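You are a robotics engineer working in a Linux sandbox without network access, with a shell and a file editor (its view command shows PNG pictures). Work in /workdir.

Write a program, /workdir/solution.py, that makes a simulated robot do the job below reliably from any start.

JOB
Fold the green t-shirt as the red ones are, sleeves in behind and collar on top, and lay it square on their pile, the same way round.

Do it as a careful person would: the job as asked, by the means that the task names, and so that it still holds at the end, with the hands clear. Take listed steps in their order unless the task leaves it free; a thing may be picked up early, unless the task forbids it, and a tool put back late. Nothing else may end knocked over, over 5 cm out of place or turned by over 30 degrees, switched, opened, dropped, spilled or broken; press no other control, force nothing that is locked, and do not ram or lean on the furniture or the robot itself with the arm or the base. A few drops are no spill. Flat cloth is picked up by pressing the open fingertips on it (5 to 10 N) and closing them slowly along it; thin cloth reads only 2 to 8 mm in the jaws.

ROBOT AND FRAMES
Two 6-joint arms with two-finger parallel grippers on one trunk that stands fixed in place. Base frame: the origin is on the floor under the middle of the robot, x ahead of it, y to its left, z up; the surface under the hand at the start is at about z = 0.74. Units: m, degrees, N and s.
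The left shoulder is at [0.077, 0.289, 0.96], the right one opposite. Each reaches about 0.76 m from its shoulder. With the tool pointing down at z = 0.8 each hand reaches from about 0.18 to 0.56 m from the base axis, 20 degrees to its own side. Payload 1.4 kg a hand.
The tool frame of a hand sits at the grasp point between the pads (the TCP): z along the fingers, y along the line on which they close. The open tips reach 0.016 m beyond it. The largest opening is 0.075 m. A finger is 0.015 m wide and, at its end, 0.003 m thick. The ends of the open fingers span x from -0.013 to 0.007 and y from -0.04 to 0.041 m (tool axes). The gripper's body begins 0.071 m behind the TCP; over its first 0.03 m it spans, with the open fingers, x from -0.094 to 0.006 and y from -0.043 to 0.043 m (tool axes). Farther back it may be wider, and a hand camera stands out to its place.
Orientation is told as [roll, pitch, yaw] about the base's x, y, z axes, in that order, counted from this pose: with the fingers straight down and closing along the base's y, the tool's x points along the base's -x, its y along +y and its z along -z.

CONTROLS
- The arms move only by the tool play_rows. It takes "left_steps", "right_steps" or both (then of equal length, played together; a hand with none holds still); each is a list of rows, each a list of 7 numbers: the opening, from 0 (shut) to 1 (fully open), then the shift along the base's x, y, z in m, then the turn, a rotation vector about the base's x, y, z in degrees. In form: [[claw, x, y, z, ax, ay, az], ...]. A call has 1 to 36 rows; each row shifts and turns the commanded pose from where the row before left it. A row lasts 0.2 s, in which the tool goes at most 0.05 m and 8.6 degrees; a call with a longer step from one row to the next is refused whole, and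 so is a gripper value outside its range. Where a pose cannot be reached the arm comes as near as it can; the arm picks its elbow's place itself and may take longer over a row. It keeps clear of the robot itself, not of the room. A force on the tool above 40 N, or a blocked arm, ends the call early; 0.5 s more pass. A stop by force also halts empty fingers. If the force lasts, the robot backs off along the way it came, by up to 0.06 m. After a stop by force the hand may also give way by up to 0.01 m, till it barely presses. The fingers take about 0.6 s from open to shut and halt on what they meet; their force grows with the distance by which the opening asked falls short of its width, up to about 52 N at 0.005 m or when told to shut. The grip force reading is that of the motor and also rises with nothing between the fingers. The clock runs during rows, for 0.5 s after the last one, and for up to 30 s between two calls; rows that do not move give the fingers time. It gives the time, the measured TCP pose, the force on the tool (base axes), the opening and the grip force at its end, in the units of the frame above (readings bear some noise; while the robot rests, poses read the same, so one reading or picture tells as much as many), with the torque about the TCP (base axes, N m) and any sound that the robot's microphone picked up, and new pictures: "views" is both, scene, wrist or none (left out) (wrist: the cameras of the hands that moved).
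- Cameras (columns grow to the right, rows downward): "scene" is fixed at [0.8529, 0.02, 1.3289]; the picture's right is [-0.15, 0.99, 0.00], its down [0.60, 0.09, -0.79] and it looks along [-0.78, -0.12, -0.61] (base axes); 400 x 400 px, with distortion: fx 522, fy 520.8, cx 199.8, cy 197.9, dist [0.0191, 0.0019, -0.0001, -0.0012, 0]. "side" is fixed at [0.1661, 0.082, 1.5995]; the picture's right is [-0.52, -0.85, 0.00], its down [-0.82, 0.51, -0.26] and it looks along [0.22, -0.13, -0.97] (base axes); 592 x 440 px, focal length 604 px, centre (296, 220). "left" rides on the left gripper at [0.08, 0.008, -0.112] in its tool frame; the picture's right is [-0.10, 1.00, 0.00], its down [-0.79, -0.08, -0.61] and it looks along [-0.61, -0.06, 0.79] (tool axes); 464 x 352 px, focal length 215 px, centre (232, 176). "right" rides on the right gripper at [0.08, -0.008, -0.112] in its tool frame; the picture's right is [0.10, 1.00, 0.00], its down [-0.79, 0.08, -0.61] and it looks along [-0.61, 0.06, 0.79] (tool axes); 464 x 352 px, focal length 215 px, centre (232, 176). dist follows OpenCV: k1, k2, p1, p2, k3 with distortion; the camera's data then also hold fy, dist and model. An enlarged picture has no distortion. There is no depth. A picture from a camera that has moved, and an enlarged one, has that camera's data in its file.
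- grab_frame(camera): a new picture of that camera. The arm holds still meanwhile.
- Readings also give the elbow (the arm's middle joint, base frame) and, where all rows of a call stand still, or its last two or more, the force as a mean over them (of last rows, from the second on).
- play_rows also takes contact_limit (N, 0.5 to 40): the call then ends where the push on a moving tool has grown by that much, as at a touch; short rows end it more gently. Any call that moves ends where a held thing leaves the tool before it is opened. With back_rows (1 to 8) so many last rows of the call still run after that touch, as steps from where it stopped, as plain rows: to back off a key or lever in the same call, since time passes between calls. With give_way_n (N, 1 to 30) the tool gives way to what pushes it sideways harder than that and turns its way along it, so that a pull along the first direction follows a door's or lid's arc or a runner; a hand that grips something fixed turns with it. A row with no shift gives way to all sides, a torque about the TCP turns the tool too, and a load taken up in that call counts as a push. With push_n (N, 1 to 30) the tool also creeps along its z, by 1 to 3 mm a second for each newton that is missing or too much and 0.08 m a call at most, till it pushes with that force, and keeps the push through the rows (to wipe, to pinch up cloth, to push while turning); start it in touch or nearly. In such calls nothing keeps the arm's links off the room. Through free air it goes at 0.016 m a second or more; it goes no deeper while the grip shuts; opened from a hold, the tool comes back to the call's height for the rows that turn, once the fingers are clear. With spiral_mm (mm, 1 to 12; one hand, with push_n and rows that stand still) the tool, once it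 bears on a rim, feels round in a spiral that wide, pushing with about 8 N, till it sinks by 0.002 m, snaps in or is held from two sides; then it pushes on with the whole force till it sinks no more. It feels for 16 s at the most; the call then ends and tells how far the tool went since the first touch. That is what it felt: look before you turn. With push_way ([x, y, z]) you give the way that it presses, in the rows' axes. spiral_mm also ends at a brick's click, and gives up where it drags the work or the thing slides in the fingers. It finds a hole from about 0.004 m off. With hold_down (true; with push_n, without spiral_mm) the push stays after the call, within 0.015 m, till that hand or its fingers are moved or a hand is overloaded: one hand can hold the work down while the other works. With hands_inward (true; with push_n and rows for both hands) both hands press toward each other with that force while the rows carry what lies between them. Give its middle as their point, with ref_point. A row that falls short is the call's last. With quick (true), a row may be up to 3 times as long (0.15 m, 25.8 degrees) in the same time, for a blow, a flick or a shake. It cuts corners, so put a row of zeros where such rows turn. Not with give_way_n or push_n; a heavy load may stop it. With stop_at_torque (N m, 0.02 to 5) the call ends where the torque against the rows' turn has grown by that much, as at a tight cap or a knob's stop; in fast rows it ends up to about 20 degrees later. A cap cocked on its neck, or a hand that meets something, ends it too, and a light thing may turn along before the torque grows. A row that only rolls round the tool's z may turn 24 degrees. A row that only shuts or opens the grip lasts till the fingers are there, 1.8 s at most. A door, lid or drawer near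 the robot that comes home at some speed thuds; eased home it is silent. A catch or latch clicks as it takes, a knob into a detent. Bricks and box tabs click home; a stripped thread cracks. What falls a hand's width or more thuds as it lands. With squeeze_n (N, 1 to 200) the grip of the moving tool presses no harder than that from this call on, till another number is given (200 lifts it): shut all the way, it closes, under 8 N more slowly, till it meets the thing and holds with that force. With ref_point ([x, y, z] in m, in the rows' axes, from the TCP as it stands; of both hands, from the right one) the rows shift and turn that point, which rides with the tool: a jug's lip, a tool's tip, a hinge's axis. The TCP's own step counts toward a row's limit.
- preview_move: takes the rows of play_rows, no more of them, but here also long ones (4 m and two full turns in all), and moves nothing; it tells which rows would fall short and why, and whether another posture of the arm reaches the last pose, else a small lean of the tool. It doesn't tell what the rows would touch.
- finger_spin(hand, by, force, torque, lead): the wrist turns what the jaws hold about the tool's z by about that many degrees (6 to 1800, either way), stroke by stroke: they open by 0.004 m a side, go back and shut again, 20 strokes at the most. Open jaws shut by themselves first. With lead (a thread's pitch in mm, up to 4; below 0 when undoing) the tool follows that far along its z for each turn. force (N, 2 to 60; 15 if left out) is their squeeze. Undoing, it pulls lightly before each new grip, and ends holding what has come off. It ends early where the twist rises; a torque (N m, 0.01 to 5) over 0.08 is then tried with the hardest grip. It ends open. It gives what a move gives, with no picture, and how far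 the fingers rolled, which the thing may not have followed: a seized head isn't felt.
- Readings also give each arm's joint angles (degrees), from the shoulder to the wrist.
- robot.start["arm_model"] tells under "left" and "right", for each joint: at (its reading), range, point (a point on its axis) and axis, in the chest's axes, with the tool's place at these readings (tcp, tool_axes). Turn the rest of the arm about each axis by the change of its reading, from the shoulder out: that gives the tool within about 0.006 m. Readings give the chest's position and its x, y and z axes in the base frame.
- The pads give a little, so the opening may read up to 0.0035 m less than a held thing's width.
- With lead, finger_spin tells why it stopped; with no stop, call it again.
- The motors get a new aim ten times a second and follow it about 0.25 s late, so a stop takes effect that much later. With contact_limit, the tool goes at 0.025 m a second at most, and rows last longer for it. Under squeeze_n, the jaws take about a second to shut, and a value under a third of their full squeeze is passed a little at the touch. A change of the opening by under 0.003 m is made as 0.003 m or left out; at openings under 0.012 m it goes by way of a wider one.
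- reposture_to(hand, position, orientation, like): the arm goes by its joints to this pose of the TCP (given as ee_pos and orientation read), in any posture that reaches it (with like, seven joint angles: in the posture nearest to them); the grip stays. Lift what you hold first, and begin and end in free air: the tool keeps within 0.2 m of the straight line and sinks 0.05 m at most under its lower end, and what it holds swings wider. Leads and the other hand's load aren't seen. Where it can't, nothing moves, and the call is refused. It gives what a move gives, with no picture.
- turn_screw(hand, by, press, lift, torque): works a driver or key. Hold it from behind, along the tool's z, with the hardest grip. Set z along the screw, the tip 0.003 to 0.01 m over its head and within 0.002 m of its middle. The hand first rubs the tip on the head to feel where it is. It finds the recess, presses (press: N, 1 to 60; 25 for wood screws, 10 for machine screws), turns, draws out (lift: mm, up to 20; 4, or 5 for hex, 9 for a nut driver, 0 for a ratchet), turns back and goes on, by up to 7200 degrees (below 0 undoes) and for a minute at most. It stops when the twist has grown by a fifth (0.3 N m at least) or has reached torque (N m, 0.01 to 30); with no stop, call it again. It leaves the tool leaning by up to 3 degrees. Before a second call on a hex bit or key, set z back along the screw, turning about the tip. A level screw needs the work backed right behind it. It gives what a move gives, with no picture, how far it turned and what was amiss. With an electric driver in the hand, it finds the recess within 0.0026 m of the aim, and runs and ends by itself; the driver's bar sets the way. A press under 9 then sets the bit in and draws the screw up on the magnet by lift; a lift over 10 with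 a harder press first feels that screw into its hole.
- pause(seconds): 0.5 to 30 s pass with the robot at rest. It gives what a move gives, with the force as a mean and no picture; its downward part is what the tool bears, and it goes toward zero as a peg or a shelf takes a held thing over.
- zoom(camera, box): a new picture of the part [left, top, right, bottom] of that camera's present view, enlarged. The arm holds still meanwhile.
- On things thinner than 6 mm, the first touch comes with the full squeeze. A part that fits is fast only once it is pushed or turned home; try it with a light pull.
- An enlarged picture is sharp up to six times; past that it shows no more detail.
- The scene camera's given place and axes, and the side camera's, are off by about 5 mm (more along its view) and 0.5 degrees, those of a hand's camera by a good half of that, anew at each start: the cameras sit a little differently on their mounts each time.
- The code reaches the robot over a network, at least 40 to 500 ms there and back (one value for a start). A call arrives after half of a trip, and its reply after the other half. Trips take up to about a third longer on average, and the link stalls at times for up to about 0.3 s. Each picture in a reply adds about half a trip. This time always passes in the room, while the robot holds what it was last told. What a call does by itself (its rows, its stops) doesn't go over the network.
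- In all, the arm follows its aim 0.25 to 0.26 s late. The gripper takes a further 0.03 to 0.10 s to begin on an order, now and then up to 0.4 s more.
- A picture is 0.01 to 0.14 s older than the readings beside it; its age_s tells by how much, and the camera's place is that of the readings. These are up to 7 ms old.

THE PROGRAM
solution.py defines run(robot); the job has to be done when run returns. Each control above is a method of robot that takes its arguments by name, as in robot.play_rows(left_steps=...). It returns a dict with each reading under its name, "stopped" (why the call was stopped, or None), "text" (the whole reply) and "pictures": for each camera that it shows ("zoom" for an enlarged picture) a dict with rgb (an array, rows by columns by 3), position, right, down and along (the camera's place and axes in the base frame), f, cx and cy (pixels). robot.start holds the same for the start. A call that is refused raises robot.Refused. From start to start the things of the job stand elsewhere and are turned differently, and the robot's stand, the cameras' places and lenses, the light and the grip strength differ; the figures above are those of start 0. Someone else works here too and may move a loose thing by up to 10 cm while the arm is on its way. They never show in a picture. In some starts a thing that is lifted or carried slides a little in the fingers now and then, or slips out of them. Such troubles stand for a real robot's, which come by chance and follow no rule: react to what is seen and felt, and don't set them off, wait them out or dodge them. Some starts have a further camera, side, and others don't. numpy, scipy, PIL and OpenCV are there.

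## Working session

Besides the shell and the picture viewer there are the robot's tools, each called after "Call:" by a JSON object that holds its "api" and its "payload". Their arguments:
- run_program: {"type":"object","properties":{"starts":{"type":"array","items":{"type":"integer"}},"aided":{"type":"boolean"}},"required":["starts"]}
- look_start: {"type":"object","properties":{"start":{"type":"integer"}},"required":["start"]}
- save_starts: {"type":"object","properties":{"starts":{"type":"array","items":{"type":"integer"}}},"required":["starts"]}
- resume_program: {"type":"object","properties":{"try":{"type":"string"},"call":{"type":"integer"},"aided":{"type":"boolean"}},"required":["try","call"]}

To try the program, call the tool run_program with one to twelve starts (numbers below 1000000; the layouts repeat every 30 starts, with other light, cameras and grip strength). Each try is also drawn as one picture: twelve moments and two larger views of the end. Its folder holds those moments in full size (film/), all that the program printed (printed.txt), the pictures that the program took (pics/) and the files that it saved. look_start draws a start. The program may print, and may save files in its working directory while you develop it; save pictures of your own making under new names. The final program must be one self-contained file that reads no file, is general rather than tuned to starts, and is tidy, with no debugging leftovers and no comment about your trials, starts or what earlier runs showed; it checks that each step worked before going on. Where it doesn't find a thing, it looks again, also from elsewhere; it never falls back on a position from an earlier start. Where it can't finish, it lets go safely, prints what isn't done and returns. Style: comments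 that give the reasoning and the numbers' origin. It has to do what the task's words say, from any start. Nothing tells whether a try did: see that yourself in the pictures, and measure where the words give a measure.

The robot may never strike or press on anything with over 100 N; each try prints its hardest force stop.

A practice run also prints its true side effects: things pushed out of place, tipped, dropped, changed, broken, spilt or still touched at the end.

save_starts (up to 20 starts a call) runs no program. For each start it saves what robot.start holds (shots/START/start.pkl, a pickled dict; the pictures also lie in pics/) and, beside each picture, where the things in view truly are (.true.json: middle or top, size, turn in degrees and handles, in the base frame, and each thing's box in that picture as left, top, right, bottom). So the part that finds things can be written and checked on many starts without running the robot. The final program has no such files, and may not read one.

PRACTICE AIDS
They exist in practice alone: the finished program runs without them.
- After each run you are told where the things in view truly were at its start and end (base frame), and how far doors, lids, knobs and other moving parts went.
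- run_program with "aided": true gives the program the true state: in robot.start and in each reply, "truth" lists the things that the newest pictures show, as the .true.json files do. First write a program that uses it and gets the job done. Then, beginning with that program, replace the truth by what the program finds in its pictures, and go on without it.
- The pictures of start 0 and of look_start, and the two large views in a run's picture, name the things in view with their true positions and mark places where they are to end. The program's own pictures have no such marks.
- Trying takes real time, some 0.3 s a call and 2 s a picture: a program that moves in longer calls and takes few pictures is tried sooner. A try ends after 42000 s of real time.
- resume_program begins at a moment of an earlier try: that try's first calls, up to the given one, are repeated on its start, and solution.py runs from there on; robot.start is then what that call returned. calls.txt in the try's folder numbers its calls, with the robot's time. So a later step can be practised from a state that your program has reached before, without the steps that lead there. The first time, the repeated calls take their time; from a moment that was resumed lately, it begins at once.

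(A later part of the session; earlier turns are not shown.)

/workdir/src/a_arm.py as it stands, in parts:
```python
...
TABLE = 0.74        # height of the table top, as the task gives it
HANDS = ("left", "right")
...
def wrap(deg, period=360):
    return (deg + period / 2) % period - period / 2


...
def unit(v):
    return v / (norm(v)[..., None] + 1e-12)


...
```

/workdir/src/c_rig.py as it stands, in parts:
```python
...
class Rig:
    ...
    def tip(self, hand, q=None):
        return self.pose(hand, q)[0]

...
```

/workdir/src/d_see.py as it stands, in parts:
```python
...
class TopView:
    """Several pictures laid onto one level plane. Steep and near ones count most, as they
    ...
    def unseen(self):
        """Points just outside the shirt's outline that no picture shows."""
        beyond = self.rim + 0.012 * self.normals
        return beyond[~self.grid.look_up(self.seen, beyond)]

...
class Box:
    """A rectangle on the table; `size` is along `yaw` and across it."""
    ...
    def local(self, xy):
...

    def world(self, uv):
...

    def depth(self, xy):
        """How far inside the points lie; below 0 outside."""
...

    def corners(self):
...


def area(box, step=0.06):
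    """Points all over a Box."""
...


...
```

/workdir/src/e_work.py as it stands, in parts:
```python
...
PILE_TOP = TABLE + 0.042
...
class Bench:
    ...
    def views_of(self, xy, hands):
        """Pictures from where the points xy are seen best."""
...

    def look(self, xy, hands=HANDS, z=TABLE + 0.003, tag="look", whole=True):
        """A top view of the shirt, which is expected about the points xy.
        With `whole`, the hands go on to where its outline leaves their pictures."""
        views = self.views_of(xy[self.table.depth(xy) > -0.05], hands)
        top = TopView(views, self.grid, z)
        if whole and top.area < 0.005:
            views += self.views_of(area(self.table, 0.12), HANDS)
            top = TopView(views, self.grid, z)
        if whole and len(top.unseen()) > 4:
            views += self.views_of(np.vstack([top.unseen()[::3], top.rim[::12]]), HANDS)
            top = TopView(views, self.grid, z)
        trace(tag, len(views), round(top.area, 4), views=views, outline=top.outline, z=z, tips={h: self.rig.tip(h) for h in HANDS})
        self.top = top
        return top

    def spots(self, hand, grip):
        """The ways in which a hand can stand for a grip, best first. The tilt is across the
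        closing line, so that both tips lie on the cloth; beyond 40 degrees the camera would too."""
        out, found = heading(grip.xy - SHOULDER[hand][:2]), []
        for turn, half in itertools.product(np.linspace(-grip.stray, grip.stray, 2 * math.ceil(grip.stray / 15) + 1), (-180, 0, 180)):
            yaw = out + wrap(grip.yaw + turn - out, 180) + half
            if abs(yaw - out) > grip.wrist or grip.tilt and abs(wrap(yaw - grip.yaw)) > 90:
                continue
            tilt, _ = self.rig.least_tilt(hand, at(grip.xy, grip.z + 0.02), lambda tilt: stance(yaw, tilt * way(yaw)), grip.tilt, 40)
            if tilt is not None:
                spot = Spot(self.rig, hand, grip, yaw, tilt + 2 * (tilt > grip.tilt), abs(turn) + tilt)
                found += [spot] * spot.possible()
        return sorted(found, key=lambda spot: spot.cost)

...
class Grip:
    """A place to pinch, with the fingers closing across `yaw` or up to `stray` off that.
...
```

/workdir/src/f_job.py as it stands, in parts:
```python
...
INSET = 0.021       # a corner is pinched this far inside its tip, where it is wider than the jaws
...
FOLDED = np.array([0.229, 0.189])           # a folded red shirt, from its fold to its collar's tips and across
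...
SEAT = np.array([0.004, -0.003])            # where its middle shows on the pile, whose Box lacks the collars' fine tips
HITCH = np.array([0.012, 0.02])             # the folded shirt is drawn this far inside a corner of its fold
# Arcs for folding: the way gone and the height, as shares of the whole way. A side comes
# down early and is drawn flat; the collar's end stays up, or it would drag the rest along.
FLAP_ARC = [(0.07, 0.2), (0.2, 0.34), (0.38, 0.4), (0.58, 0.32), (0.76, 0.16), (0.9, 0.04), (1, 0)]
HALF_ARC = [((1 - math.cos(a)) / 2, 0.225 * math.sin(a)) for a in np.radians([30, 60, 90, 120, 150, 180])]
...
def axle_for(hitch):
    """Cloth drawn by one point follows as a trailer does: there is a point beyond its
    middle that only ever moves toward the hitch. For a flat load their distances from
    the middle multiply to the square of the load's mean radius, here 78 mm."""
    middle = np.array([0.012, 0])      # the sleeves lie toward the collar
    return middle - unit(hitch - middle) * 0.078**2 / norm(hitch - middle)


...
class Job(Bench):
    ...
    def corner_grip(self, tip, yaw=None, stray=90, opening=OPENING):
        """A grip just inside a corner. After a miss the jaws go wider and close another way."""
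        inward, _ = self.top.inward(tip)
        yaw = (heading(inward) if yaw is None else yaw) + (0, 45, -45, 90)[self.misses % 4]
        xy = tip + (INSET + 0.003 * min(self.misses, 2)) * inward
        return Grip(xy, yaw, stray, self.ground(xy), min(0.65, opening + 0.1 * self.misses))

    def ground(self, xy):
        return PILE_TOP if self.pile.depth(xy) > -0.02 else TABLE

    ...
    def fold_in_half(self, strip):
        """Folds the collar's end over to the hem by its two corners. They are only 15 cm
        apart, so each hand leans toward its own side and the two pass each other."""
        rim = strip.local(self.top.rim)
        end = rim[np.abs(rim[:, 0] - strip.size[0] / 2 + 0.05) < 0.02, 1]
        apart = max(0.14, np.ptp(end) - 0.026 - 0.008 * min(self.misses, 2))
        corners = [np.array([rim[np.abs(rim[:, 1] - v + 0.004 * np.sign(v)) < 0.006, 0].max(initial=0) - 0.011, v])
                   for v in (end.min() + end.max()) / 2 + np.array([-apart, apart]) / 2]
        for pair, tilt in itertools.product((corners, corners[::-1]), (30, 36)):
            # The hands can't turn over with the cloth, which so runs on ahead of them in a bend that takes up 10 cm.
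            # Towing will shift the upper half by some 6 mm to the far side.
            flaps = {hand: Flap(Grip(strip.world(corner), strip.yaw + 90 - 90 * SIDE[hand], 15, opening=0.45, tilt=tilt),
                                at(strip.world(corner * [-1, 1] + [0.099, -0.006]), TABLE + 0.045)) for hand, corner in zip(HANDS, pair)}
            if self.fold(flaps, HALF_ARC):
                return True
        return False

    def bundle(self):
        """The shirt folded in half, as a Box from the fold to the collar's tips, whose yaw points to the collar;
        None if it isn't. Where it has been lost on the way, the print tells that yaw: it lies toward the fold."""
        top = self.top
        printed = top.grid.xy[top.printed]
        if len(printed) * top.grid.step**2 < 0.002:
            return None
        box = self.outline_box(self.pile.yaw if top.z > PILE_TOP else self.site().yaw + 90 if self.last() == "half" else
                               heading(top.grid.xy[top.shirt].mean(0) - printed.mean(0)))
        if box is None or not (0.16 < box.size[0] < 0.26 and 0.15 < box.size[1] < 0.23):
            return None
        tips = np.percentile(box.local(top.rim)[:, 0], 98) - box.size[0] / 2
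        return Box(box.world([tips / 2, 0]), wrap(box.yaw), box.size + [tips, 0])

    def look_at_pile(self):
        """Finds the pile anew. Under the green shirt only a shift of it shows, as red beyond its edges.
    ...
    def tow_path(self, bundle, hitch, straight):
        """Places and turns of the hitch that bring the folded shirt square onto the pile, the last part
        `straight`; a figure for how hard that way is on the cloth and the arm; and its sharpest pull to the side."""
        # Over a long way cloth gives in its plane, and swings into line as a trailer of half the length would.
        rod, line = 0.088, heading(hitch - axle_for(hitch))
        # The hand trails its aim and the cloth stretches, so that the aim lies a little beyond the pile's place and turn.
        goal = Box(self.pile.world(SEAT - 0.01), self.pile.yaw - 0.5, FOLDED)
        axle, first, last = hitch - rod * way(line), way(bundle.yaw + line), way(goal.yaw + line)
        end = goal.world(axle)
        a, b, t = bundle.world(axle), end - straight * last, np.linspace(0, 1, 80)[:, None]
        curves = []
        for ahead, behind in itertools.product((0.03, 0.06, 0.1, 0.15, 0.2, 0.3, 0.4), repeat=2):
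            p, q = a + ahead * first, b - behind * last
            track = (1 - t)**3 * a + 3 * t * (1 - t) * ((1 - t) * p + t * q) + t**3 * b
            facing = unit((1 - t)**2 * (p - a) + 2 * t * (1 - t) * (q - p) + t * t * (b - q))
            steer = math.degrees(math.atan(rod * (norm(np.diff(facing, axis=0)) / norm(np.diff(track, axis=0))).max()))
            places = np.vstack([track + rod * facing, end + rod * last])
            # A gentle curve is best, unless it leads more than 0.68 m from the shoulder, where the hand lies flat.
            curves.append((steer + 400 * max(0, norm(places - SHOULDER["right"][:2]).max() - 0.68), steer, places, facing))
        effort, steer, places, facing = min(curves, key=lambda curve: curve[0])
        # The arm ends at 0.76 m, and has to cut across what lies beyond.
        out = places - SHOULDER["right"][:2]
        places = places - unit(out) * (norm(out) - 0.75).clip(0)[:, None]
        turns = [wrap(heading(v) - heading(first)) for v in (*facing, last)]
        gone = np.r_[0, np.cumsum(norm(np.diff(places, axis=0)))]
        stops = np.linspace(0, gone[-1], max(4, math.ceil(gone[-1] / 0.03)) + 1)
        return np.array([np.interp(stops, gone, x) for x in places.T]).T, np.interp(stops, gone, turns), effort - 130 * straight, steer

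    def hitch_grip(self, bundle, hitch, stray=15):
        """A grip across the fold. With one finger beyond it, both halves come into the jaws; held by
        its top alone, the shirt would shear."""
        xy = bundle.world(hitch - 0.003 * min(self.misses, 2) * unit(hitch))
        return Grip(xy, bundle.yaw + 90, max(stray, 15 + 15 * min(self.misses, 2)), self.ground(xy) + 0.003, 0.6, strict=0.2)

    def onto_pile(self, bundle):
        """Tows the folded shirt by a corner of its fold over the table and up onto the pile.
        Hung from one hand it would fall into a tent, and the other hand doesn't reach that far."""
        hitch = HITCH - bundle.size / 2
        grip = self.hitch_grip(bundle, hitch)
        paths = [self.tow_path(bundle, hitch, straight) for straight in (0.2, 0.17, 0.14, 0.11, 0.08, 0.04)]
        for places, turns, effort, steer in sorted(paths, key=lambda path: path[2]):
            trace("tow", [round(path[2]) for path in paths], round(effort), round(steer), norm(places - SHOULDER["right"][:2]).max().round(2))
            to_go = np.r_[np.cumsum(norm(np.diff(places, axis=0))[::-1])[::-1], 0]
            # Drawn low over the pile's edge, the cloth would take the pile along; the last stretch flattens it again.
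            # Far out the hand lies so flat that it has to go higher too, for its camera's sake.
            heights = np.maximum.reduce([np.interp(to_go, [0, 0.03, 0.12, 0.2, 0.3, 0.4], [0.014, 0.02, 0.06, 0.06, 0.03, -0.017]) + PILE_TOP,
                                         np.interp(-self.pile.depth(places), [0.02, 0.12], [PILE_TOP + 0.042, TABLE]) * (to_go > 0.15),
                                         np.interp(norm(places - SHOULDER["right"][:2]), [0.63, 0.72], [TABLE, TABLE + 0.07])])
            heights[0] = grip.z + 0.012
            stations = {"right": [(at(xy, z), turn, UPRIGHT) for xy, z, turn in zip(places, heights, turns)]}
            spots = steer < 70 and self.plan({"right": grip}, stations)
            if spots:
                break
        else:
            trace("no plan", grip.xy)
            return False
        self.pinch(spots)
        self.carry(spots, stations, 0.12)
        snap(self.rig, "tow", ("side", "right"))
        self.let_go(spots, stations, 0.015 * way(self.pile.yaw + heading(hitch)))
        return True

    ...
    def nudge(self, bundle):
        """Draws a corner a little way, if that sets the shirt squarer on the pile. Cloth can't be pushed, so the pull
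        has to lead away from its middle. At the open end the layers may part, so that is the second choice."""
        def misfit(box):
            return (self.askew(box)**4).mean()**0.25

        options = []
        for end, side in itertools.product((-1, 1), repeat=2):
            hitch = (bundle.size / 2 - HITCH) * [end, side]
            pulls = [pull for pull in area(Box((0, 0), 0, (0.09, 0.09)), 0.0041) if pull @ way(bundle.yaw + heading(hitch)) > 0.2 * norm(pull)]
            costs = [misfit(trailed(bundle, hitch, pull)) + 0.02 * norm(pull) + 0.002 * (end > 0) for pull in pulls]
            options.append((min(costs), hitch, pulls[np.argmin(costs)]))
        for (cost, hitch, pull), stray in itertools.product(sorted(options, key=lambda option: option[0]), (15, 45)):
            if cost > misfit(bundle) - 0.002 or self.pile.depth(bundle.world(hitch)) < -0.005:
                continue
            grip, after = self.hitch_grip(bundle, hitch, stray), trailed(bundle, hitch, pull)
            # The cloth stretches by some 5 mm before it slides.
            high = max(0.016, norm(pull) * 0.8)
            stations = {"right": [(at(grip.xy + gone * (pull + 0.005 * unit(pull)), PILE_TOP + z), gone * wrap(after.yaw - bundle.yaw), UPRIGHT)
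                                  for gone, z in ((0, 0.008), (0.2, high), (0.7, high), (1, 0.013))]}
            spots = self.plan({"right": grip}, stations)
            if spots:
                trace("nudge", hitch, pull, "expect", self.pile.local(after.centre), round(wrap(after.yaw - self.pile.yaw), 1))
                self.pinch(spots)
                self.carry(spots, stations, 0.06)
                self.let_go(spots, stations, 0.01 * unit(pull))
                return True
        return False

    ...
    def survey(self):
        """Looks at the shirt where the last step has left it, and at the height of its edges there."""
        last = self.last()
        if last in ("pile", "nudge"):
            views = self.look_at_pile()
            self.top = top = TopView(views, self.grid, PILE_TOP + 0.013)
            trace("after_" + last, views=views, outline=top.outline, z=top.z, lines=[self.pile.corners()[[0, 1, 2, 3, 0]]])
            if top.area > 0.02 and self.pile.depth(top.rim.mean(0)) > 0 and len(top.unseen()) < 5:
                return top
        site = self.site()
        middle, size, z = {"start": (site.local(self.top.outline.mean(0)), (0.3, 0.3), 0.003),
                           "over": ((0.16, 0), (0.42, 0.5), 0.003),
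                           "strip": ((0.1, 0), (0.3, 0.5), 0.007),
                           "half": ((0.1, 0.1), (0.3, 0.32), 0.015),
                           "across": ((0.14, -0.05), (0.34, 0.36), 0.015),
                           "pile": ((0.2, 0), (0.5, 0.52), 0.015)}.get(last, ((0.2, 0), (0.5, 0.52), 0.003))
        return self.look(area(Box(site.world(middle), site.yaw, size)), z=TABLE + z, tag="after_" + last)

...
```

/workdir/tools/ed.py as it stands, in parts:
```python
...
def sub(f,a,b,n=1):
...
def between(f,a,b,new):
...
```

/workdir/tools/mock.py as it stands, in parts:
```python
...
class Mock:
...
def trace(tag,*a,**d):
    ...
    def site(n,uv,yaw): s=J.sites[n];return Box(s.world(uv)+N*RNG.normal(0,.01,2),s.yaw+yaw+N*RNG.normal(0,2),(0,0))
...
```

```bash
cd /workdir; cat tools/dev.py; cat tools/ml.sh
```

```text
- Pose error = constant per-joint offsets (J4 up to 4.4deg, J6 5deg) + small gravity sag; self-calibration from SIFT matches brings 10mm -> 1-2mm.
PLAN: calibrate -> lowest-point regrasps on table until diagonal (sleeve tip + opposite hem corner) -> 2-hand lay-down -> fit folded template -> hem corners -> lay face down
  -> side folds -> half fold -> ONE-handed carry to pile (left arm can't reach it).


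# ======================= development harness (not part of the final program)
import time, pickle, os, traceback
cv2.setNumThreads(1)
np.set_printoptions(precision=3, suppress=True, linewidth=200)
_T0 = time.time()
_N = [0]
def log(*a):
    with open('log.txt', 'a') as f: print(*a, file=f)
def _plain(v):
    if isinstance(v, dict): return {k: _plain(x) for k, x in v.items()}
    if isinstance(v, (list, tuple)): return [_plain(x) for x in v]
    if type(v).__module__ in ('numpy', 'builtins') : return v
    return {'__cls__': type(v).__name__, **{k: _plain(x) for k, x in vars(v).items() if k not in ('robot', 'xy', 'reply')}}
def trace(tag, *a, **data):
    log('   #', tag, *a)
    if data:
        with open(f'tr_{_N[0]:03d}_{tag}.pkl', 'wb') as f: pickle.dump(_plain(dict(data, truth=_TR[0], call=_N[0])), f)
_TR = [None];_RED = {}
class Recorder:
    def __init__(s, robot): s._r = robot; s.start = robot.start; s.Refused = robot.Refused; s._truth(robot.start)
    def _truth(s, r):
        for t in r.get('truth') or []:
            if 'red' in t['name']:
                k, now = round(t['centre'][2], 2) > 0.76, (t['centre'][:2], t['yaw'])
                if _RED.get(k) != now: _RED[k] = now; log('   R', 'top' if k else 'low', *now)
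            if 'green' in t['name'] and t != _TR[0]:
                _TR[0] = t; log('   T', {k: t.get(k) for k in ('own_corners', 'neck', 'top_z')})
    def __getattr__(s, name):
        def call(**kw):
            r = getattr(s._r, name)(**kw); _N[0] += 1
            o = f"{_N[0]} [{r.get('time', 0):.1f}|{time.time()-_T0:.0f}] {name}"
            if name == 'play_rows':
                for h in HANDS:
                    if h + '_steps' in kw: o += f" {h[0]}{len(kw[h+'_steps'])}:{np.array(r[h+'_ee_pos'])} F{r[h+'_ft_force']} w{r[h+'_gripper_width']}"
            for k, v in r.items():
                if k not in ('stopped', 'text', 'time', 'pictures', 'truth', 'chest position', 'chest axes', 'arm_model', 'stops so far', 'taken') and not k.startswith(('left_', 'right_')) and 'joints allow' not in k: o += f' |!! {k}: {v}'
            if r.get('stopped'): o += ' STOPPED'
            log(o); s._truth(r)
            return r
        return call

def snap(rig,tag,cams=('scene','side')):
    for c in cams:
        if c in rig.robot.start['pictures']:
            cv2.imwrite(f's_{_N[0]:03d}_{tag}_{c}.jpg',rig.robot.grab_frame(camera=c)['pictures'][c]['rgb'][...,::-1])
def variant(robot):
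    p=robot.start['left_ee_pos']
    m=re.search(r'start(\d+)',os.getcwd())
    return int(m.group(1)) if m else int(round(abs(p[0])*1e4+abs(p[1])*1e4))
def guarded(f):
    def run(robot):
        try: f(Recorder(robot))
        except Exception as e:
            log(traceback.format_exc());print('EXC',repr(e)[:80])
    return run
#!/bin/bash
# usage: ml.sh layouts... : run the mock and print the essentials
cd /workdir
printf '%s\n' "$@" | xargs -P2 -I{} sh -c 'python3 tools/mock.py {} > /tmp/mock{}.out 2>&1'
for l in "$@"; do echo "=== $l"; tail -4 /tmp/mock$l.out|cut -c1-200; grep -aE "^   # (${PAT:-site|after_|lane|no plan|TROUBLE|MISS|tow |across|nudge|END})|Error|File" /tmp/mock$l/log.txt | sed 's/np.float64//g;s/array//g' | cut -c5-150 | awk '/^ after|^ site/{printf "\n"} {printf "%s |", $0}' | head -${H:-16} | cut -c1-${W:-330}; echo; done
```

```bash
cd /workdir; cat tools/mock.py; cat tools/ed.py
```

```text
# kinematic stand-in for the robot: catches crashes, refused rows and unreachable poses. usage: mock.py room_id
import sys,os,shutil
src=open('/workdir/solution.py').read()
D='/tmp/mock'+sys.argv[1];os.makedirs(D,exist_ok=True);shutil.rmtree(D);os.makedirs(D);os.chdir(D)
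exec(compile(src,'/workdir/solution.py','exec'))
Calibration.SAG=0;Calibration.fit=lambda s,v:([s.place(x) for x in v],1000)[1]
LAY={'0':((0.41,-0.431),0,(0.44,0.03)),'2':((0.51,-0.73),0,(0.47,-0.3)),'9':((0.36,-0.48),0,(0.33,-0.03)),'27':((0.46,-0.73),0,(0.48,-0.35)),
 '10':((0.126,-0.595),-45,(0.39,-0.32)),'16':((0.725,-0.08),45,(0.45,0.225)),'25':((0.80,-0.15),45,(0.54,0.12)),'20':((0.731,0.41),90,(0.32,0.36))}
class Mock:
    class Refused(Exception): pass
    def __init__(s,lay):
        c,yaw,heap=LAY[lay];s.pile=Box(c,yaw,(0.229,0.189));s.table=Box(s.pile.world([0.185,0.35]),yaw,(0.8,1.12))
        s.g=Grid((0.5,0),1.2,0.003);s.shape=np.array([[.1,0],[.05,.09],[-.04,.11],[-.12,.02],[-.08,-.07],[.04,-.12]])+heap
        s.cmd={h:forward(h,np.array([30,15,85,78,90,30.])) for h in HANDS};s.w={h:0.075 for h in HANDS};s.t=0;s.span=0.5;s.hold={h:0 for h in HANDS};s.paint();s.start=s.reply(HANDS)
    def paint(s):
        im=np.zeros(s.g.shape+(3,),np.uint8)+np.uint8([120,118,115]);im[s.g.fill(s.table.corners())>0]=(200,160,105)
        im[s.g.fill(s.pile.corners())>0]=(150,55,55);im[s.g.fill(Box(s.pile.world([-.04,0]),s.pile.yaw,(.09,.03)).corners())>0]=(220,220,215)
        im[s.g.fill(s.shape)>0]=(60,92,60)
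        if getattr(s,'print_',None) is not None: im[s.g.fill(s.print_)>0]=(220,220,215)
        s.im=im
    def actual(s,h):
        p,R=s.cmd[h];low=(p+R@TIP)[2]-0.01*math.hypot(R[0,2],R[1,2])
        if all(s.hold.values()):
            d=s.cmd[OTHER[h]][0]-p;over=norm(d)-s.span
            if over>0 and inverse(h,p+unit(d)*over/2,R) is not None: p=p+unit(d)*over/2
        return p+[0,0,max(0,TABLE-low)],R
    def pic(s,h):
        p,R=s.actual(h);k=SIDE[h]
        along=unit(R@[-0.61,-0.06*k,0.79]);right=unit(R@[-0.1*k,1,0]);right=unit(right-along*(right@along));down=np.cross(along,right)
        C=p+R@[0.08,0.008*k,-0.112];K=np.array([[215,0,231.5],[0,215,175.5],[0,0,1]]);x,y=s.g.corner-C[:2]
        A=np.array([[0,-s.g.step,x],[-s.g.step,0,y],[0,0,TABLE-C[2]]])
        rgb=cv2.warpPerspective(s.im,K@np.array([right,down,along])@A,(464,352))
        return dict(rgb=rgb,position=C,right=right,down=down,along=along,f=215,cx=232,cy=176)
    def reply(s,cams=()):
        r=dict(time=s.t,stopped=None,text='',pictures={h:s.pic(h) for h in cams})
        for h in HANDS:
            p,R=s.actual(h);q=inverse(h,p,R)
            r[h+'_ee_pos']=p;r[h+'_joint angles']=np.insert(q,2,0);r[h+'_gripper_width']=s.w[h];r[h+'_ft_force']=[0,0,0]
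        return r
    def grab_frame(s,camera): return dict(pictures=s.reply([camera])['pictures'])
    def reposture_to(s,hand,position,orientation,like):
        s.cmd[hand]=(np.array(position),Rotation.from_euler('xyz',orientation,degrees=True).as_matrix()@DOWN);s.t+=2;return s.reply()
    def preview_move(s,**kw): return dict(text='fine')
    def pause(s,seconds): s.t+=seconds;return s.reply()
    def play_rows(s,views='none',quick=False,**kw):
        st={h:np.array(kw[h+'_steps']) for h in HANDS if h+'_steps' in kw};n={len(v) for v in st.values()};assert len(n)==1;n=n.pop();assert 1<=n<=36
        for i in range(n):
            for h,v in st.items():
                r=v[i];m=3 if quick else 1;assert 0<=r[0]<=1 and norm(r[1:4])<=0.05*m and norm(r[4:])<=8.6*m,r
                p,R=s.cmd[h];s.cmd[h]=(p+r[1:4],Rotation.from_rotvec(r[4:],degrees=True).as_matrix()@R)
                q=inverse(h,*s.cmd[h])
                if q is None or (q<LOW-.01).any() or (q>HIGH+.01).any(): print('!! out of range',h,i,q,s.cmd[h][0]);s.cmd[h]=(p,R)
                if r[0]>0.05: s.w[h]=r[0]*0.075;s.hold[h]=0
                elif s.w[h]>0.004: s.hold[h]=s.cmd[h][0][2]<0.84;s.w[h]=0.003*s.hold[h];s.span=max(0.3,norm(s.cmd['left'][0]-s.cmd['right'][0])+0.05)
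                c,rad=body(h,inverse(h,*s.actual(h)))
                if (c[3:,2]-rad[3:]).min()<TABLE-0.005: print('!! low',h,(c[:,2]-rad).round(3))
            g=gap({h:inverse(h,*s.actual(h)) for h in HANDS})
            if g<0.01: (a,ra),(b,rb)=(body(h,inverse(h,*s.actual(h))) for h in HANDS);G=norm(a[:,None]-b)-ra[:,None]-rb;print('!! arms near',round(g,3),_N[0],i,np.unravel_index(G.argmin(),G.shape))
        s.t+=n*0.2+0.6
        return s.reply(list(st) if views!='none' else ())
M=Mock(sys.argv[1])
variant=lambda r:int(os.environ.get('V',0))
_tr=trace
def trace(tag,*a,**d):
    _tr(tag,*a)
    if tag=='pinched': mock_hook(M,a,d);M.paint()
RNG=np.random.default_rng(int(os.environ.get('S',0)));N=float(os.environ.get('N',0))
def mock_hook(M,a,d):
    import inspect
    fr={f.function:f.frame for f in inspect.stack()};J=fr['pinch'].f_locals['self'];M.print_=None
    def up(b): M.shape=b.world(FLAT);M.print_=Box(b.world(PRINT),0,(.05,.05)).corners()
    def bund(b): M.shape=b.corners();M.print_=Box(b.world([-.04,-.012]),0,(.06,.06)).corners()
    def site(n,uv,yaw): s=J.sites[n];return Box(s.world(uv)+N*RNG.normal(0,.01,2),s.yaw+yaw+N*RNG.normal(0,2),(0,0))
    if 'trail' in fr:
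        L=fr['trail'].f_locals;t=Box(L['end'],heading(L['end']-L['high']),(0,0));k=.38 if L['hand']=='right' else .47
        M.shape=t.world(np.array([[0,0],[-.15,.04],[-k+.12,.06],[-k,-0.055],[-k+.1,-.12],[-.1,-.05]]))
    elif 'spread' in fr or 'lay_by_sleeves' in fr: b=site('spread',[.275,-.06],176);M.shape=b.world(np.c_[FLAT[:,0].clip(None,.3),FLAT[:,1]])
    elif 'lay_by_side' in fr: up(site('side',[.175,0.2],-87))
    elif 'lay_by_hem' in fr: up(site('hem',[-.012,0],3))
    elif 'turn_over' in fr: M.b=b=site('over',[.08,.205],-88);M.shape=b.world(np.c_[FLAT[:,0],FLAT[:,1].clip(-0.088)])
    elif 'fold_far_side' in fr:
        M.shape=M.b.world(np.c_[FLAT[:,0],FLAT[:,1].clip(-0.088,0.095)])
        if len(a[0])==1: M.shape=M.b.world([(0,-.088),(0,.152),(.05,.15),(.3,.1),(.4,.095),(.428,.048),(.428,-.048),(.4,-.088)])
    elif 'fold_hem_corner' in fr: M.shape=M.b.world(np.c_[FLAT[:,0],FLAT[:,1].clip(-0.088,0.095)])
    elif 'fold_in_half' in fr: bund(Box(M.b.world([0.105,0]),M.b.yaw+180,(0.21,0.185)))
    elif 'hand_across' in fr: L=fr['hand_across'].f_locals;bund(trailed(L['bundle'],L['hitch'],L['pull']))
    elif 'onto_pile' in fr: bund(Box(M.pile.world([0,0.015]),M.pile.yaw+7,(.22,.18)))
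    elif 'nudge' in fr: bund(Box(M.pile.world([0,0.002]),M.pile.yaw+1,(.22,.18)))
def overdue(job): return len(job.history)>11 or job.history.count('nudge') and len(job.history)>job.history.index('nudge')+1 or job.history[-1:]==['pile'] and _N[0]>700
_plan=Bench.plan
def _why(J,grips,stations):
    r=_plan(J,grips,stations)
    if r or not os.environ.get('WHY'): return r
    out='   # why ';ok={}
    for h,g in grips.items():
        sp=J.spots(h,g);out+=f'{h} {g.xy} depth {J.table.depth(g.xy):.3f} spots {len(sp)} '
        if sp:
            rt=J.route(sp[0],stations[h]);out+=''.join('X' if q is None else '.' for q in rt)+' '
            ok[h]=[(s,[s.above(HOVER),s.above(0),*J.route(s,stations[h])]) for s in sp[:14] if all(q is not None for q in J.route(s,stations[h]))]
    if len(ok)==len(grips) and all(ok.values()):
        if len(ok)==1: o=OTHER[next(iter(ok))];ok[o]=[(ok[OTHER[o]][0][0],[J.idle()[o]]*30)]
        gs=[([gap({'left':a,'right':b}) for a,b in zip(ra,rb)],sa.yaw,sb.yaw,sa.tilt,sb.tilt) for (sa,ra),(sb,rb) in itertools.product(ok['left'],ok['right'])]
        best=max(gs,key=lambda g:min(g[0]));out+=f'gaps {np.array(best[0])} {np.array(best[1:]).round()}'
    log(out)
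Bench.plan=_why
try: run(M)
finally:
    if len(sys.argv)>2: print(open('log.txt').read())
    print('time',M.t,'calls',_N[0],'cpu',time.process_time())
import re
A,C,D,S,W,F=['/workdir/src/'+n+'.py' for n in ('a_arm','c_rig','d_see','d_shirt','e_work','f_job')]
def sub(f,a,b,n=1):
    s=open(f).read();assert s.count(a)>=1,(f,a);assert n!=1 or s.count(a)==1,(f,a,s.count(a));open(f,'w').write(s.replace(a,b))
def between(f,a,b,new):
    s=open(f).read();i=s.index(a);j=s.index(b,i) if b else len(s);open(f,'w').write(s[:i]+new+s[j:])
```

```bash
cd /workdir; cat > /tmp/e1.py <<'EOF'
exec(open('/workdir/tools/ed.py').read())
# 1 half fold
sub(F,'''            # The hands can't turn over with the cloth, which so runs on ahead of them in a bend that takes up 10 cm.
            # Towing will shift the upper half by some 6 mm to the far side.
''','''            # The hands can't turn over with the cloth, which so runs on 8 cm ahead of them in a bend. Stopping 4 cm short
            # of the hem lets the collar's half cover it, as on the red shirts. Towing will shift that half to the far side.
''')
sub(F,"corner * [-1, 1] + [0.099, -0.006]","corner * [-1, 1] + [OVER[0], -0.012]")
sub(F,'''        tips = np.percentile(box.local(top.rim)[:, 0], 98) - box.size[0] / 2
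        return Box(box.world([tips / 2, 0]), wrap(box.yaw), box.size + [tips, 0])
''','''        # Folding leaves the collar's end rolled back. Towing will draw it out to the length of the red shirts.
        tips = np.percentile(box.local(top.rim)[:, 0], 98) - box.size[0] / 2 if top.z > PILE_TOP else FOLDED[0] - box.size[0]
        return Box(box.world([tips / 2, 0]), wrap(box.yaw), box.size + [tips, 0])
''')
sub(F,"self.pile.world(SEAT - 0.01)","self.pile.world(SEAT - [0.004, 0.01])")
sub(F,"middle = np.array([0.012, 0])      # the sleeves lie toward the collar","middle = np.array([0.005, 0])      # the sleeves lie toward the collar")
# 2 nudges at the open end
between(F,"    def hitch_grip(","    def onto_pile(",'''    def hitch_grip(self, bundle, hitch, stray=15):
        """A grip across the fold, or toward the collar across the side. With one finger beyond the edge,
        both halves come into the jaws; held by its top alone, the shirt would shear."""
        xy = bundle.world(hitch - 0.003 * min(self.misses, 2) * unit(hitch))
        return Grip(xy, bundle.yaw + 90 * (hitch[0] < 0), max(stray, 15 + 15 * min(self.misses, 2)), self.ground(xy) + 0.003, 0.6, strict=0.2)

''')
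sub(F,"hitch = (bundle.size / 2 - HITCH) * [end, side]","hitch = (bundle.size / 2 - (HITCH if end < 0 else SIDE_HITCH)) * [end, side]")
sub(F,'''HITCH = np.array([0.012, 0.02])             # the folded shirt is drawn this far inside a corner of its fold
''','''HITCH = np.array([0.012, 0.02])             # the folded shirt is drawn this far inside a corner of its fold
SIDE_HITCH = np.array([0.06, 0.012])        # or of its open end, where the lower half stops 4 cm short
OVER = [0.04]  # DEV
''')
# 3 survey
between(W,"    def look(self","    def spots(self",'''    def look(self, xy, hands=HANDS, z=TABLE + 0.003, tag="look", whole=True):
        """A top view of the shirt, which is expected about the points xy."""
        return self.take_in(self.views_of(xy[self.table.depth(xy) > -0.05], hands), z, tag, whole)

    def take_in(self, views, z, tag="look", whole=True):
        """Makes a top view at the height z. With `whole`, the hands go on to where the shirt's outline leaves their pictures."""
        top = TopView(views, self.grid, z)
        if whole and top.area < 0.005:
            views += self.views_of(area(self.table, 0.12), HANDS)
            top = TopView(views, self.grid, z)
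        if whole and len(top.unseen()) > 4:
            views += self.views_of(np.vstack([top.unseen()[::3], top.rim[::12]]), HANDS)
            top = TopView(views, self.grid, z)
        trace(tag, len(views), round(top.area, 4), views=views, outline=top.outline, z=z, tips={h: self.rig.tip(h) for h in HANDS}, lines=[self.pile.corners()[[0, 1, 2, 3, 0]]])
        self.top = top
        return top

''')
between(F,'''            views = self.look_at_pile()
            self.top = top''','''        site = self.site()
        middle, size, z''','''            top = self.take_in(self.look_at_pile(), PILE_TOP + 0.013, tag="after_" + last)
            if top.area > 0.02 and self.pile.depth(top.rim.mean(0)) > 0:
                return top
''')
# 4 corner grips on the pile
sub(F,'''        xy = tip + (INSET + 0.003 * min(self.misses, 2)) * inward
''','''        xy = tip + (INSET + 0.003 * min(self.misses, 2)) * inward
        if self.top.z > PILE_TOP:       # cloth that overhangs the pile has nothing to be pressed against
            xy = self.pile.world(np.clip(self.pile.local(xy), 0.012 - self.pile.size / 2, self.pile.size / 2 - 0.012))
''')
EOF
python3 /tmp/e1.py; for s in 136 166; do grep -aE "^   # (box|tow|across|lies|pile|nudge|fault)" runs/028_start$s/log.txt | sed 's/np.float64//g;s/array//g' | cut -c1-220; done; ls runs | grep 027 | tr '\n' ' '; for d in runs/027_*; do echo $d; grep -aE "^   # (tow|across|lies|nudge|fault)" $d/log.txt | sed 's/np.float64//g;s/array//g' | cut -c1-200; done
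```

```text
   # box [0.419 0.239] -82.1 [0.408 0.189] out 0.021 in 0.014 creases 4.8
   # box [0.416 0.241] -79.6 [0.415 0.185] out 0.012 in 0.018 creases 4.4
   # box [0.397 0.334] 101.0 [0.211 0.186] out 0.003 in 0.006 creases 14.3
   # pile {'centre': ([ 0.722, -0.091]), 'yaw': 45.855106353759766, 'size': ([0.211, 0.181])}
   # tow [79, 72, 66, 59, 52, 45] 45 23 0.75
   # tow [79, 72, 66, 59, 52, 45] 52 26 0.75
   # tow [79, 72, 66, 59, 52, 45] 59 29 0.75
   # tow [79, 72, 66, 59, 52, 45] 66 39 0.75
   # tow [79, 72, 66, 59, 52, 45] 72 41 0.75
   # tow [79, 72, 66, 59, 52, 45] 79 44 0.75
   # across [ 0.033 -0.17 ] -21
   # box [0.472 0.204] 73.8 [0.223 0.19 ] out 0.003 in 0.007 creases 24.7
   # pile {'centre': ([ 0.722, -0.089]), 'yaw': 46.6846809387207, 'size': ([0.21 , 0.181])}
   # tow [106, 98, 91, 84, 78, 66] 66 45 0.75
   # pile {'centre': ([ 0.722, -0.089]), 'yaw': 46.6846809387207, 'size': ([0.21 , 0.181])}
   # box [ 0.704 -0.095] 56.2 [0.225 0.188] out 0.004 in 0.011 creases 0.3
   # lies [-0.014  0.009] 9.5 [0.229 0.188] askew 0.036 out 0.004 fill 0.99 chest [-0.073 -0.014] creases 0.1
   # fault isn't square on the pile
   # nudge [-0.102 -0.074] [-0.016 -0.004] expect [-0.021  0.01 ] 4.5
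   # pile {'centre': ([ 0.722, -0.089]), 'yaw': 46.6846809387207, 'size': ([0.21 , 0.181])}
   # box [ 0.696 -0.102] 51.8 [0.227 0.185] out 0.005 in 0.009 creases 0.0
   # lies [-0.025  0.01 ] 5.1 [0.229 0.185] askew 0.038 out 0.005 fill 1.0 chest [-0.077 -0.013] creases 0.0
   # fault isn't square on the pile
   # pile {'centre': ([ 0.722, -0.089]), 'yaw': 46.6846809387207, 'size': ([0.21 , 0.181])}
   # box [ 0.696 -0.1  ] 52.0 [0.226 0.184] out 0.006 in 0.009 creases 0.1
   # lies [-0.024  0.011] 5.3 [0.229 0.184] askew 0.037 out 0.006 fill 1.0 chest [-0.078 -0.014] creases 0.1
   # fault isn't square on the pile
   # pile {'centre': ([ 0.722, -0.089]), 'yaw': 46.6846809387207, 'size': ([0.21 , 0.181])}
   # box [ 0.696 -0.101] 51.8 [0.227 0.184] out 0.005 in 0.009 creases 0.2
   # lies [-0.025  0.011] 5.1 [0.229 0.184] askew 0.038 out 0.005 fill 1.0 chest [-0.078 -0.016] creases 0.2
   # fault isn't square on the pile
   # pile {'centre': ([ 0.722, -0.089]), 'yaw': 46.6846809387207, 'size': ([0.21 , 0.181])}
   # box [ 0.699 -0.098] 49.0 [0.228 0.185] out 0.004 in 0.013 creases 0.2
   # lies [-0.021  0.011] 2.3 [0.229 0.185] askew 0.029 out 0.004 fill 0.99 chest [-0.078 -0.013] creases 0.2
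   # fault isn't square on the pile
   # pile {'centre': ([ 0.722, -0.089]), 'yaw': 46.6846809387207, 'size': ([0.21 , 0.181])}
   # box [ 0.7   -0.092] 49.0 [0.226 0.19 ] out 0.005 in 0.011 creases 0.2
   # lies [-0.016  0.014] 2.3 [0.227 0.19 ] askew 0.026 out 0.005 fill 1.0 chest [-0.08  -0.017] creases 0.2
   # fault isn't square on the pile
   # pile {'centre': ([ 0.722, -0.089]), 'yaw': 46.6846809387207, 'size': ([0.21 , 0.181])}
   # box [ 0.699 -0.097] 49.1 [0.227 0.186] out 0.004 in 0.013 creases 0.2
   # lies [-0.021  0.011] 2.5 [0.229 0.186] askew 0.029 out 0.004 fill 1.0 chest [-0.079 -0.013] creases 0.2
   # fault isn't square on the pile
   # pile {'centre': ([ 0.722, -0.089]), 'yaw': 46.6846809387207, 'size': ([0.21 , 0.181])}
   # box [ 0.7   -0.098] 49.0 [0.228 0.186] out 0.003 in 0.013 creases 0.2
   # lies [-0.021  0.01 ] 2.3 [0.23  0.186] askew 0.029 out 0.003 fill 0.99 chest [-0.079 -0.013] creases 0.2
   # fault isn't square on the pile
   # pile {'centre': ([ 0.722, -0.089]), 'yaw': 46.6846809387207, 'size': ([0.21 , 0.181])}
   # box [0.395 0.246] -80.6 [0.386 0.179] out 0.02 in 0.016 creases 14.1
   # box [0.398 0.244] -80.7 [0.408 0.184] out 0.012 in 0.017 creases 9.1
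   # box [0.385 0.355] 102.9 [0.196 0.202] out 0.011 in 0.011 creases 13.4
   # pile {'centre': ([ 0.726, -0.085]), 'yaw': 45.97103500366211, 'size': ([0.208, 0.181])}
   # tow [71, 65, 58, 52, 47, 42] 42 20 0.75
   # tow [71, 65, 58, 52, 47, 42] 47 23 0.75
   # tow [71, 65, 58, 52, 47, 42] 52 24 0.75
   # tow [71, 65, 58, 52, 47, 42] 58 27 0.75
   # tow [71, 65, 58, 52, 47, 42] 65 35 0.75
   # tow [71, 65, 58, 52, 47, 42] 71 39 0.75
   # across [ 0.037 -0.203] -28
027_start106 027_start130 027_start147 027_start152 027_start159 027_start40 027_start46 027_start55 027_start60 027_start70 027_start76 027_start85 runs/027_start106
   # tow [72, 66, 60, 54, 49, 43] 43 20 0.75
   # tow [72, 66, 60, 54, 49, 43] 49 22 0.75
   # tow [72, 66, 60, 54, 49, 43] 54 25 0.75
   # tow [72, 66, 60, 54, 49, 43] 60 28 0.75
   # tow [72, 66, 60, 54, 49, 43] 66 37 0.75
   # tow [72, 66, 60, 54, 49, 43] 72 39 0.75
   # across [ 0.025 -0.188] -26
   # tow [108, 101, 93, 87, 81, 69] 69 45 0.75
   # lies [-0.01  0.  ] 3.2 [0.213 0.209] askew 0.028 out 0.004 fill 0.99 chest [-0.051 -0.012] creases 0.0
   # fault isn't square on the pile
runs/027_start130
runs/027_start147
   # tow [2, 2, 4, 6, 9, 12] 2 28 0.67
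   # lies [-0.001 -0.008] -4.0 [0.22 0.19] askew 0.016 out 0.004 fill 1.01 chest [-0.07  -0.015] creases 0.5
   # fault None
runs/027_start152
   # tow [18, 13, 10, 9, 9, 13] 9 24 0.68
   # lies [ 0.006 -0.019] -7.6 [0.213 0.188] askew 0.032 out 0.004 fill 1.0 chest [-0.065 -0.014] creases 0.6
   # fault isn't square on the pile
   # nudge [-0.095  0.074] [-0.02  -0.008] expect [-0.006 -0.017] -1.5
   # lies [-0.004 -0.016] -1.8 [0.219 0.188] askew 0.018 out 0.005 fill 1.01 chest [-0.069 -0.014] creases 0.7
   # fault None
runs/027_start159
   # tow [3, 4, 5, 6, 7, 10] 3 29 0.54
   # lies [0.004 0.   ] 0.2 [0.216 0.194] askew 0.007 out 0.005 fill 1.0 chest [-0.058 -0.001] creases 3.3
   # fault isn't smooth
runs/027_start40
runs/027_start46
   # tow [61, 56, 51, 46, 40, 36] 36 17 0.74
   # tow [61, 56, 51, 46, 40, 36] 40 20 0.75
   # tow [61, 56, 51, 46, 40, 36] 46 22 0.75
   # tow [61, 56, 51, 46, 40, 36] 51 30 0.75
   # tow [61, 56, 51, 46, 40, 36] 56 32 0.75
   # tow [61, 56, 51, 46, 40, 36] 61 35 0.75
   # across [ 0.016 -0.187] -28
runs/027_start55
runs/027_start60
   # tow [7, 9, 10, 11, 13, 14] 7 33 0.59
   # lies [-0.006  0.006] 6.7 [0.204 0.197] askew 0.035 out 0.004 fill 1.0 chest [-0.045 -0.003] creases 2.5
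   # fault isn't of the pile's size
   # nudge [ 0.09  -0.079] [-0.    -0.025] expect [ 0.002 -0.008] 0.4
   # lies [-0.005 -0.   ] 2.0 [0.201 0.199] askew 0.026 out 0.002 fill 1.01 chest [-0.043 -0.005] creases 2.3
   # fault isn't of the pile's size
runs/027_start70
runs/027_start76
   # tow [67, 61, 55, 50, 44, 39] 39 19 0.74
   # tow [67, 61, 55, 50, 44, 39] 44 22 0.75
   # tow [67, 61, 55, 50, 44, 39] 50 23 0.75
   # tow [67, 61, 55, 50, 44, 39] 55 32 0.75
   # tow [67, 61, 55, 50, 44, 39] 61 35 0.75
   # tow [67, 61, 55, 50, 44, 39] 67 37 0.75
   # across [ 0.017 -0.185] -28
   # tow [98, 91, 83, 77, 69, 59] 59 40 0.74
   # lies [-0.015  0.007] 4.5 [0.209 0.21 ] askew 0.038 out 0.005 fill 0.99 chest [-0.051 -0.006] creases 6.0
   # fault isn't square on the pile
   # lies [-0.016  0.007] 4.1 [0.211 0.209] askew 0.037 out 0.005 fill 0.99 chest [-0.051 -0.003] creases 5.7
   # fault isn't square on the pile
runs/027_start85
```

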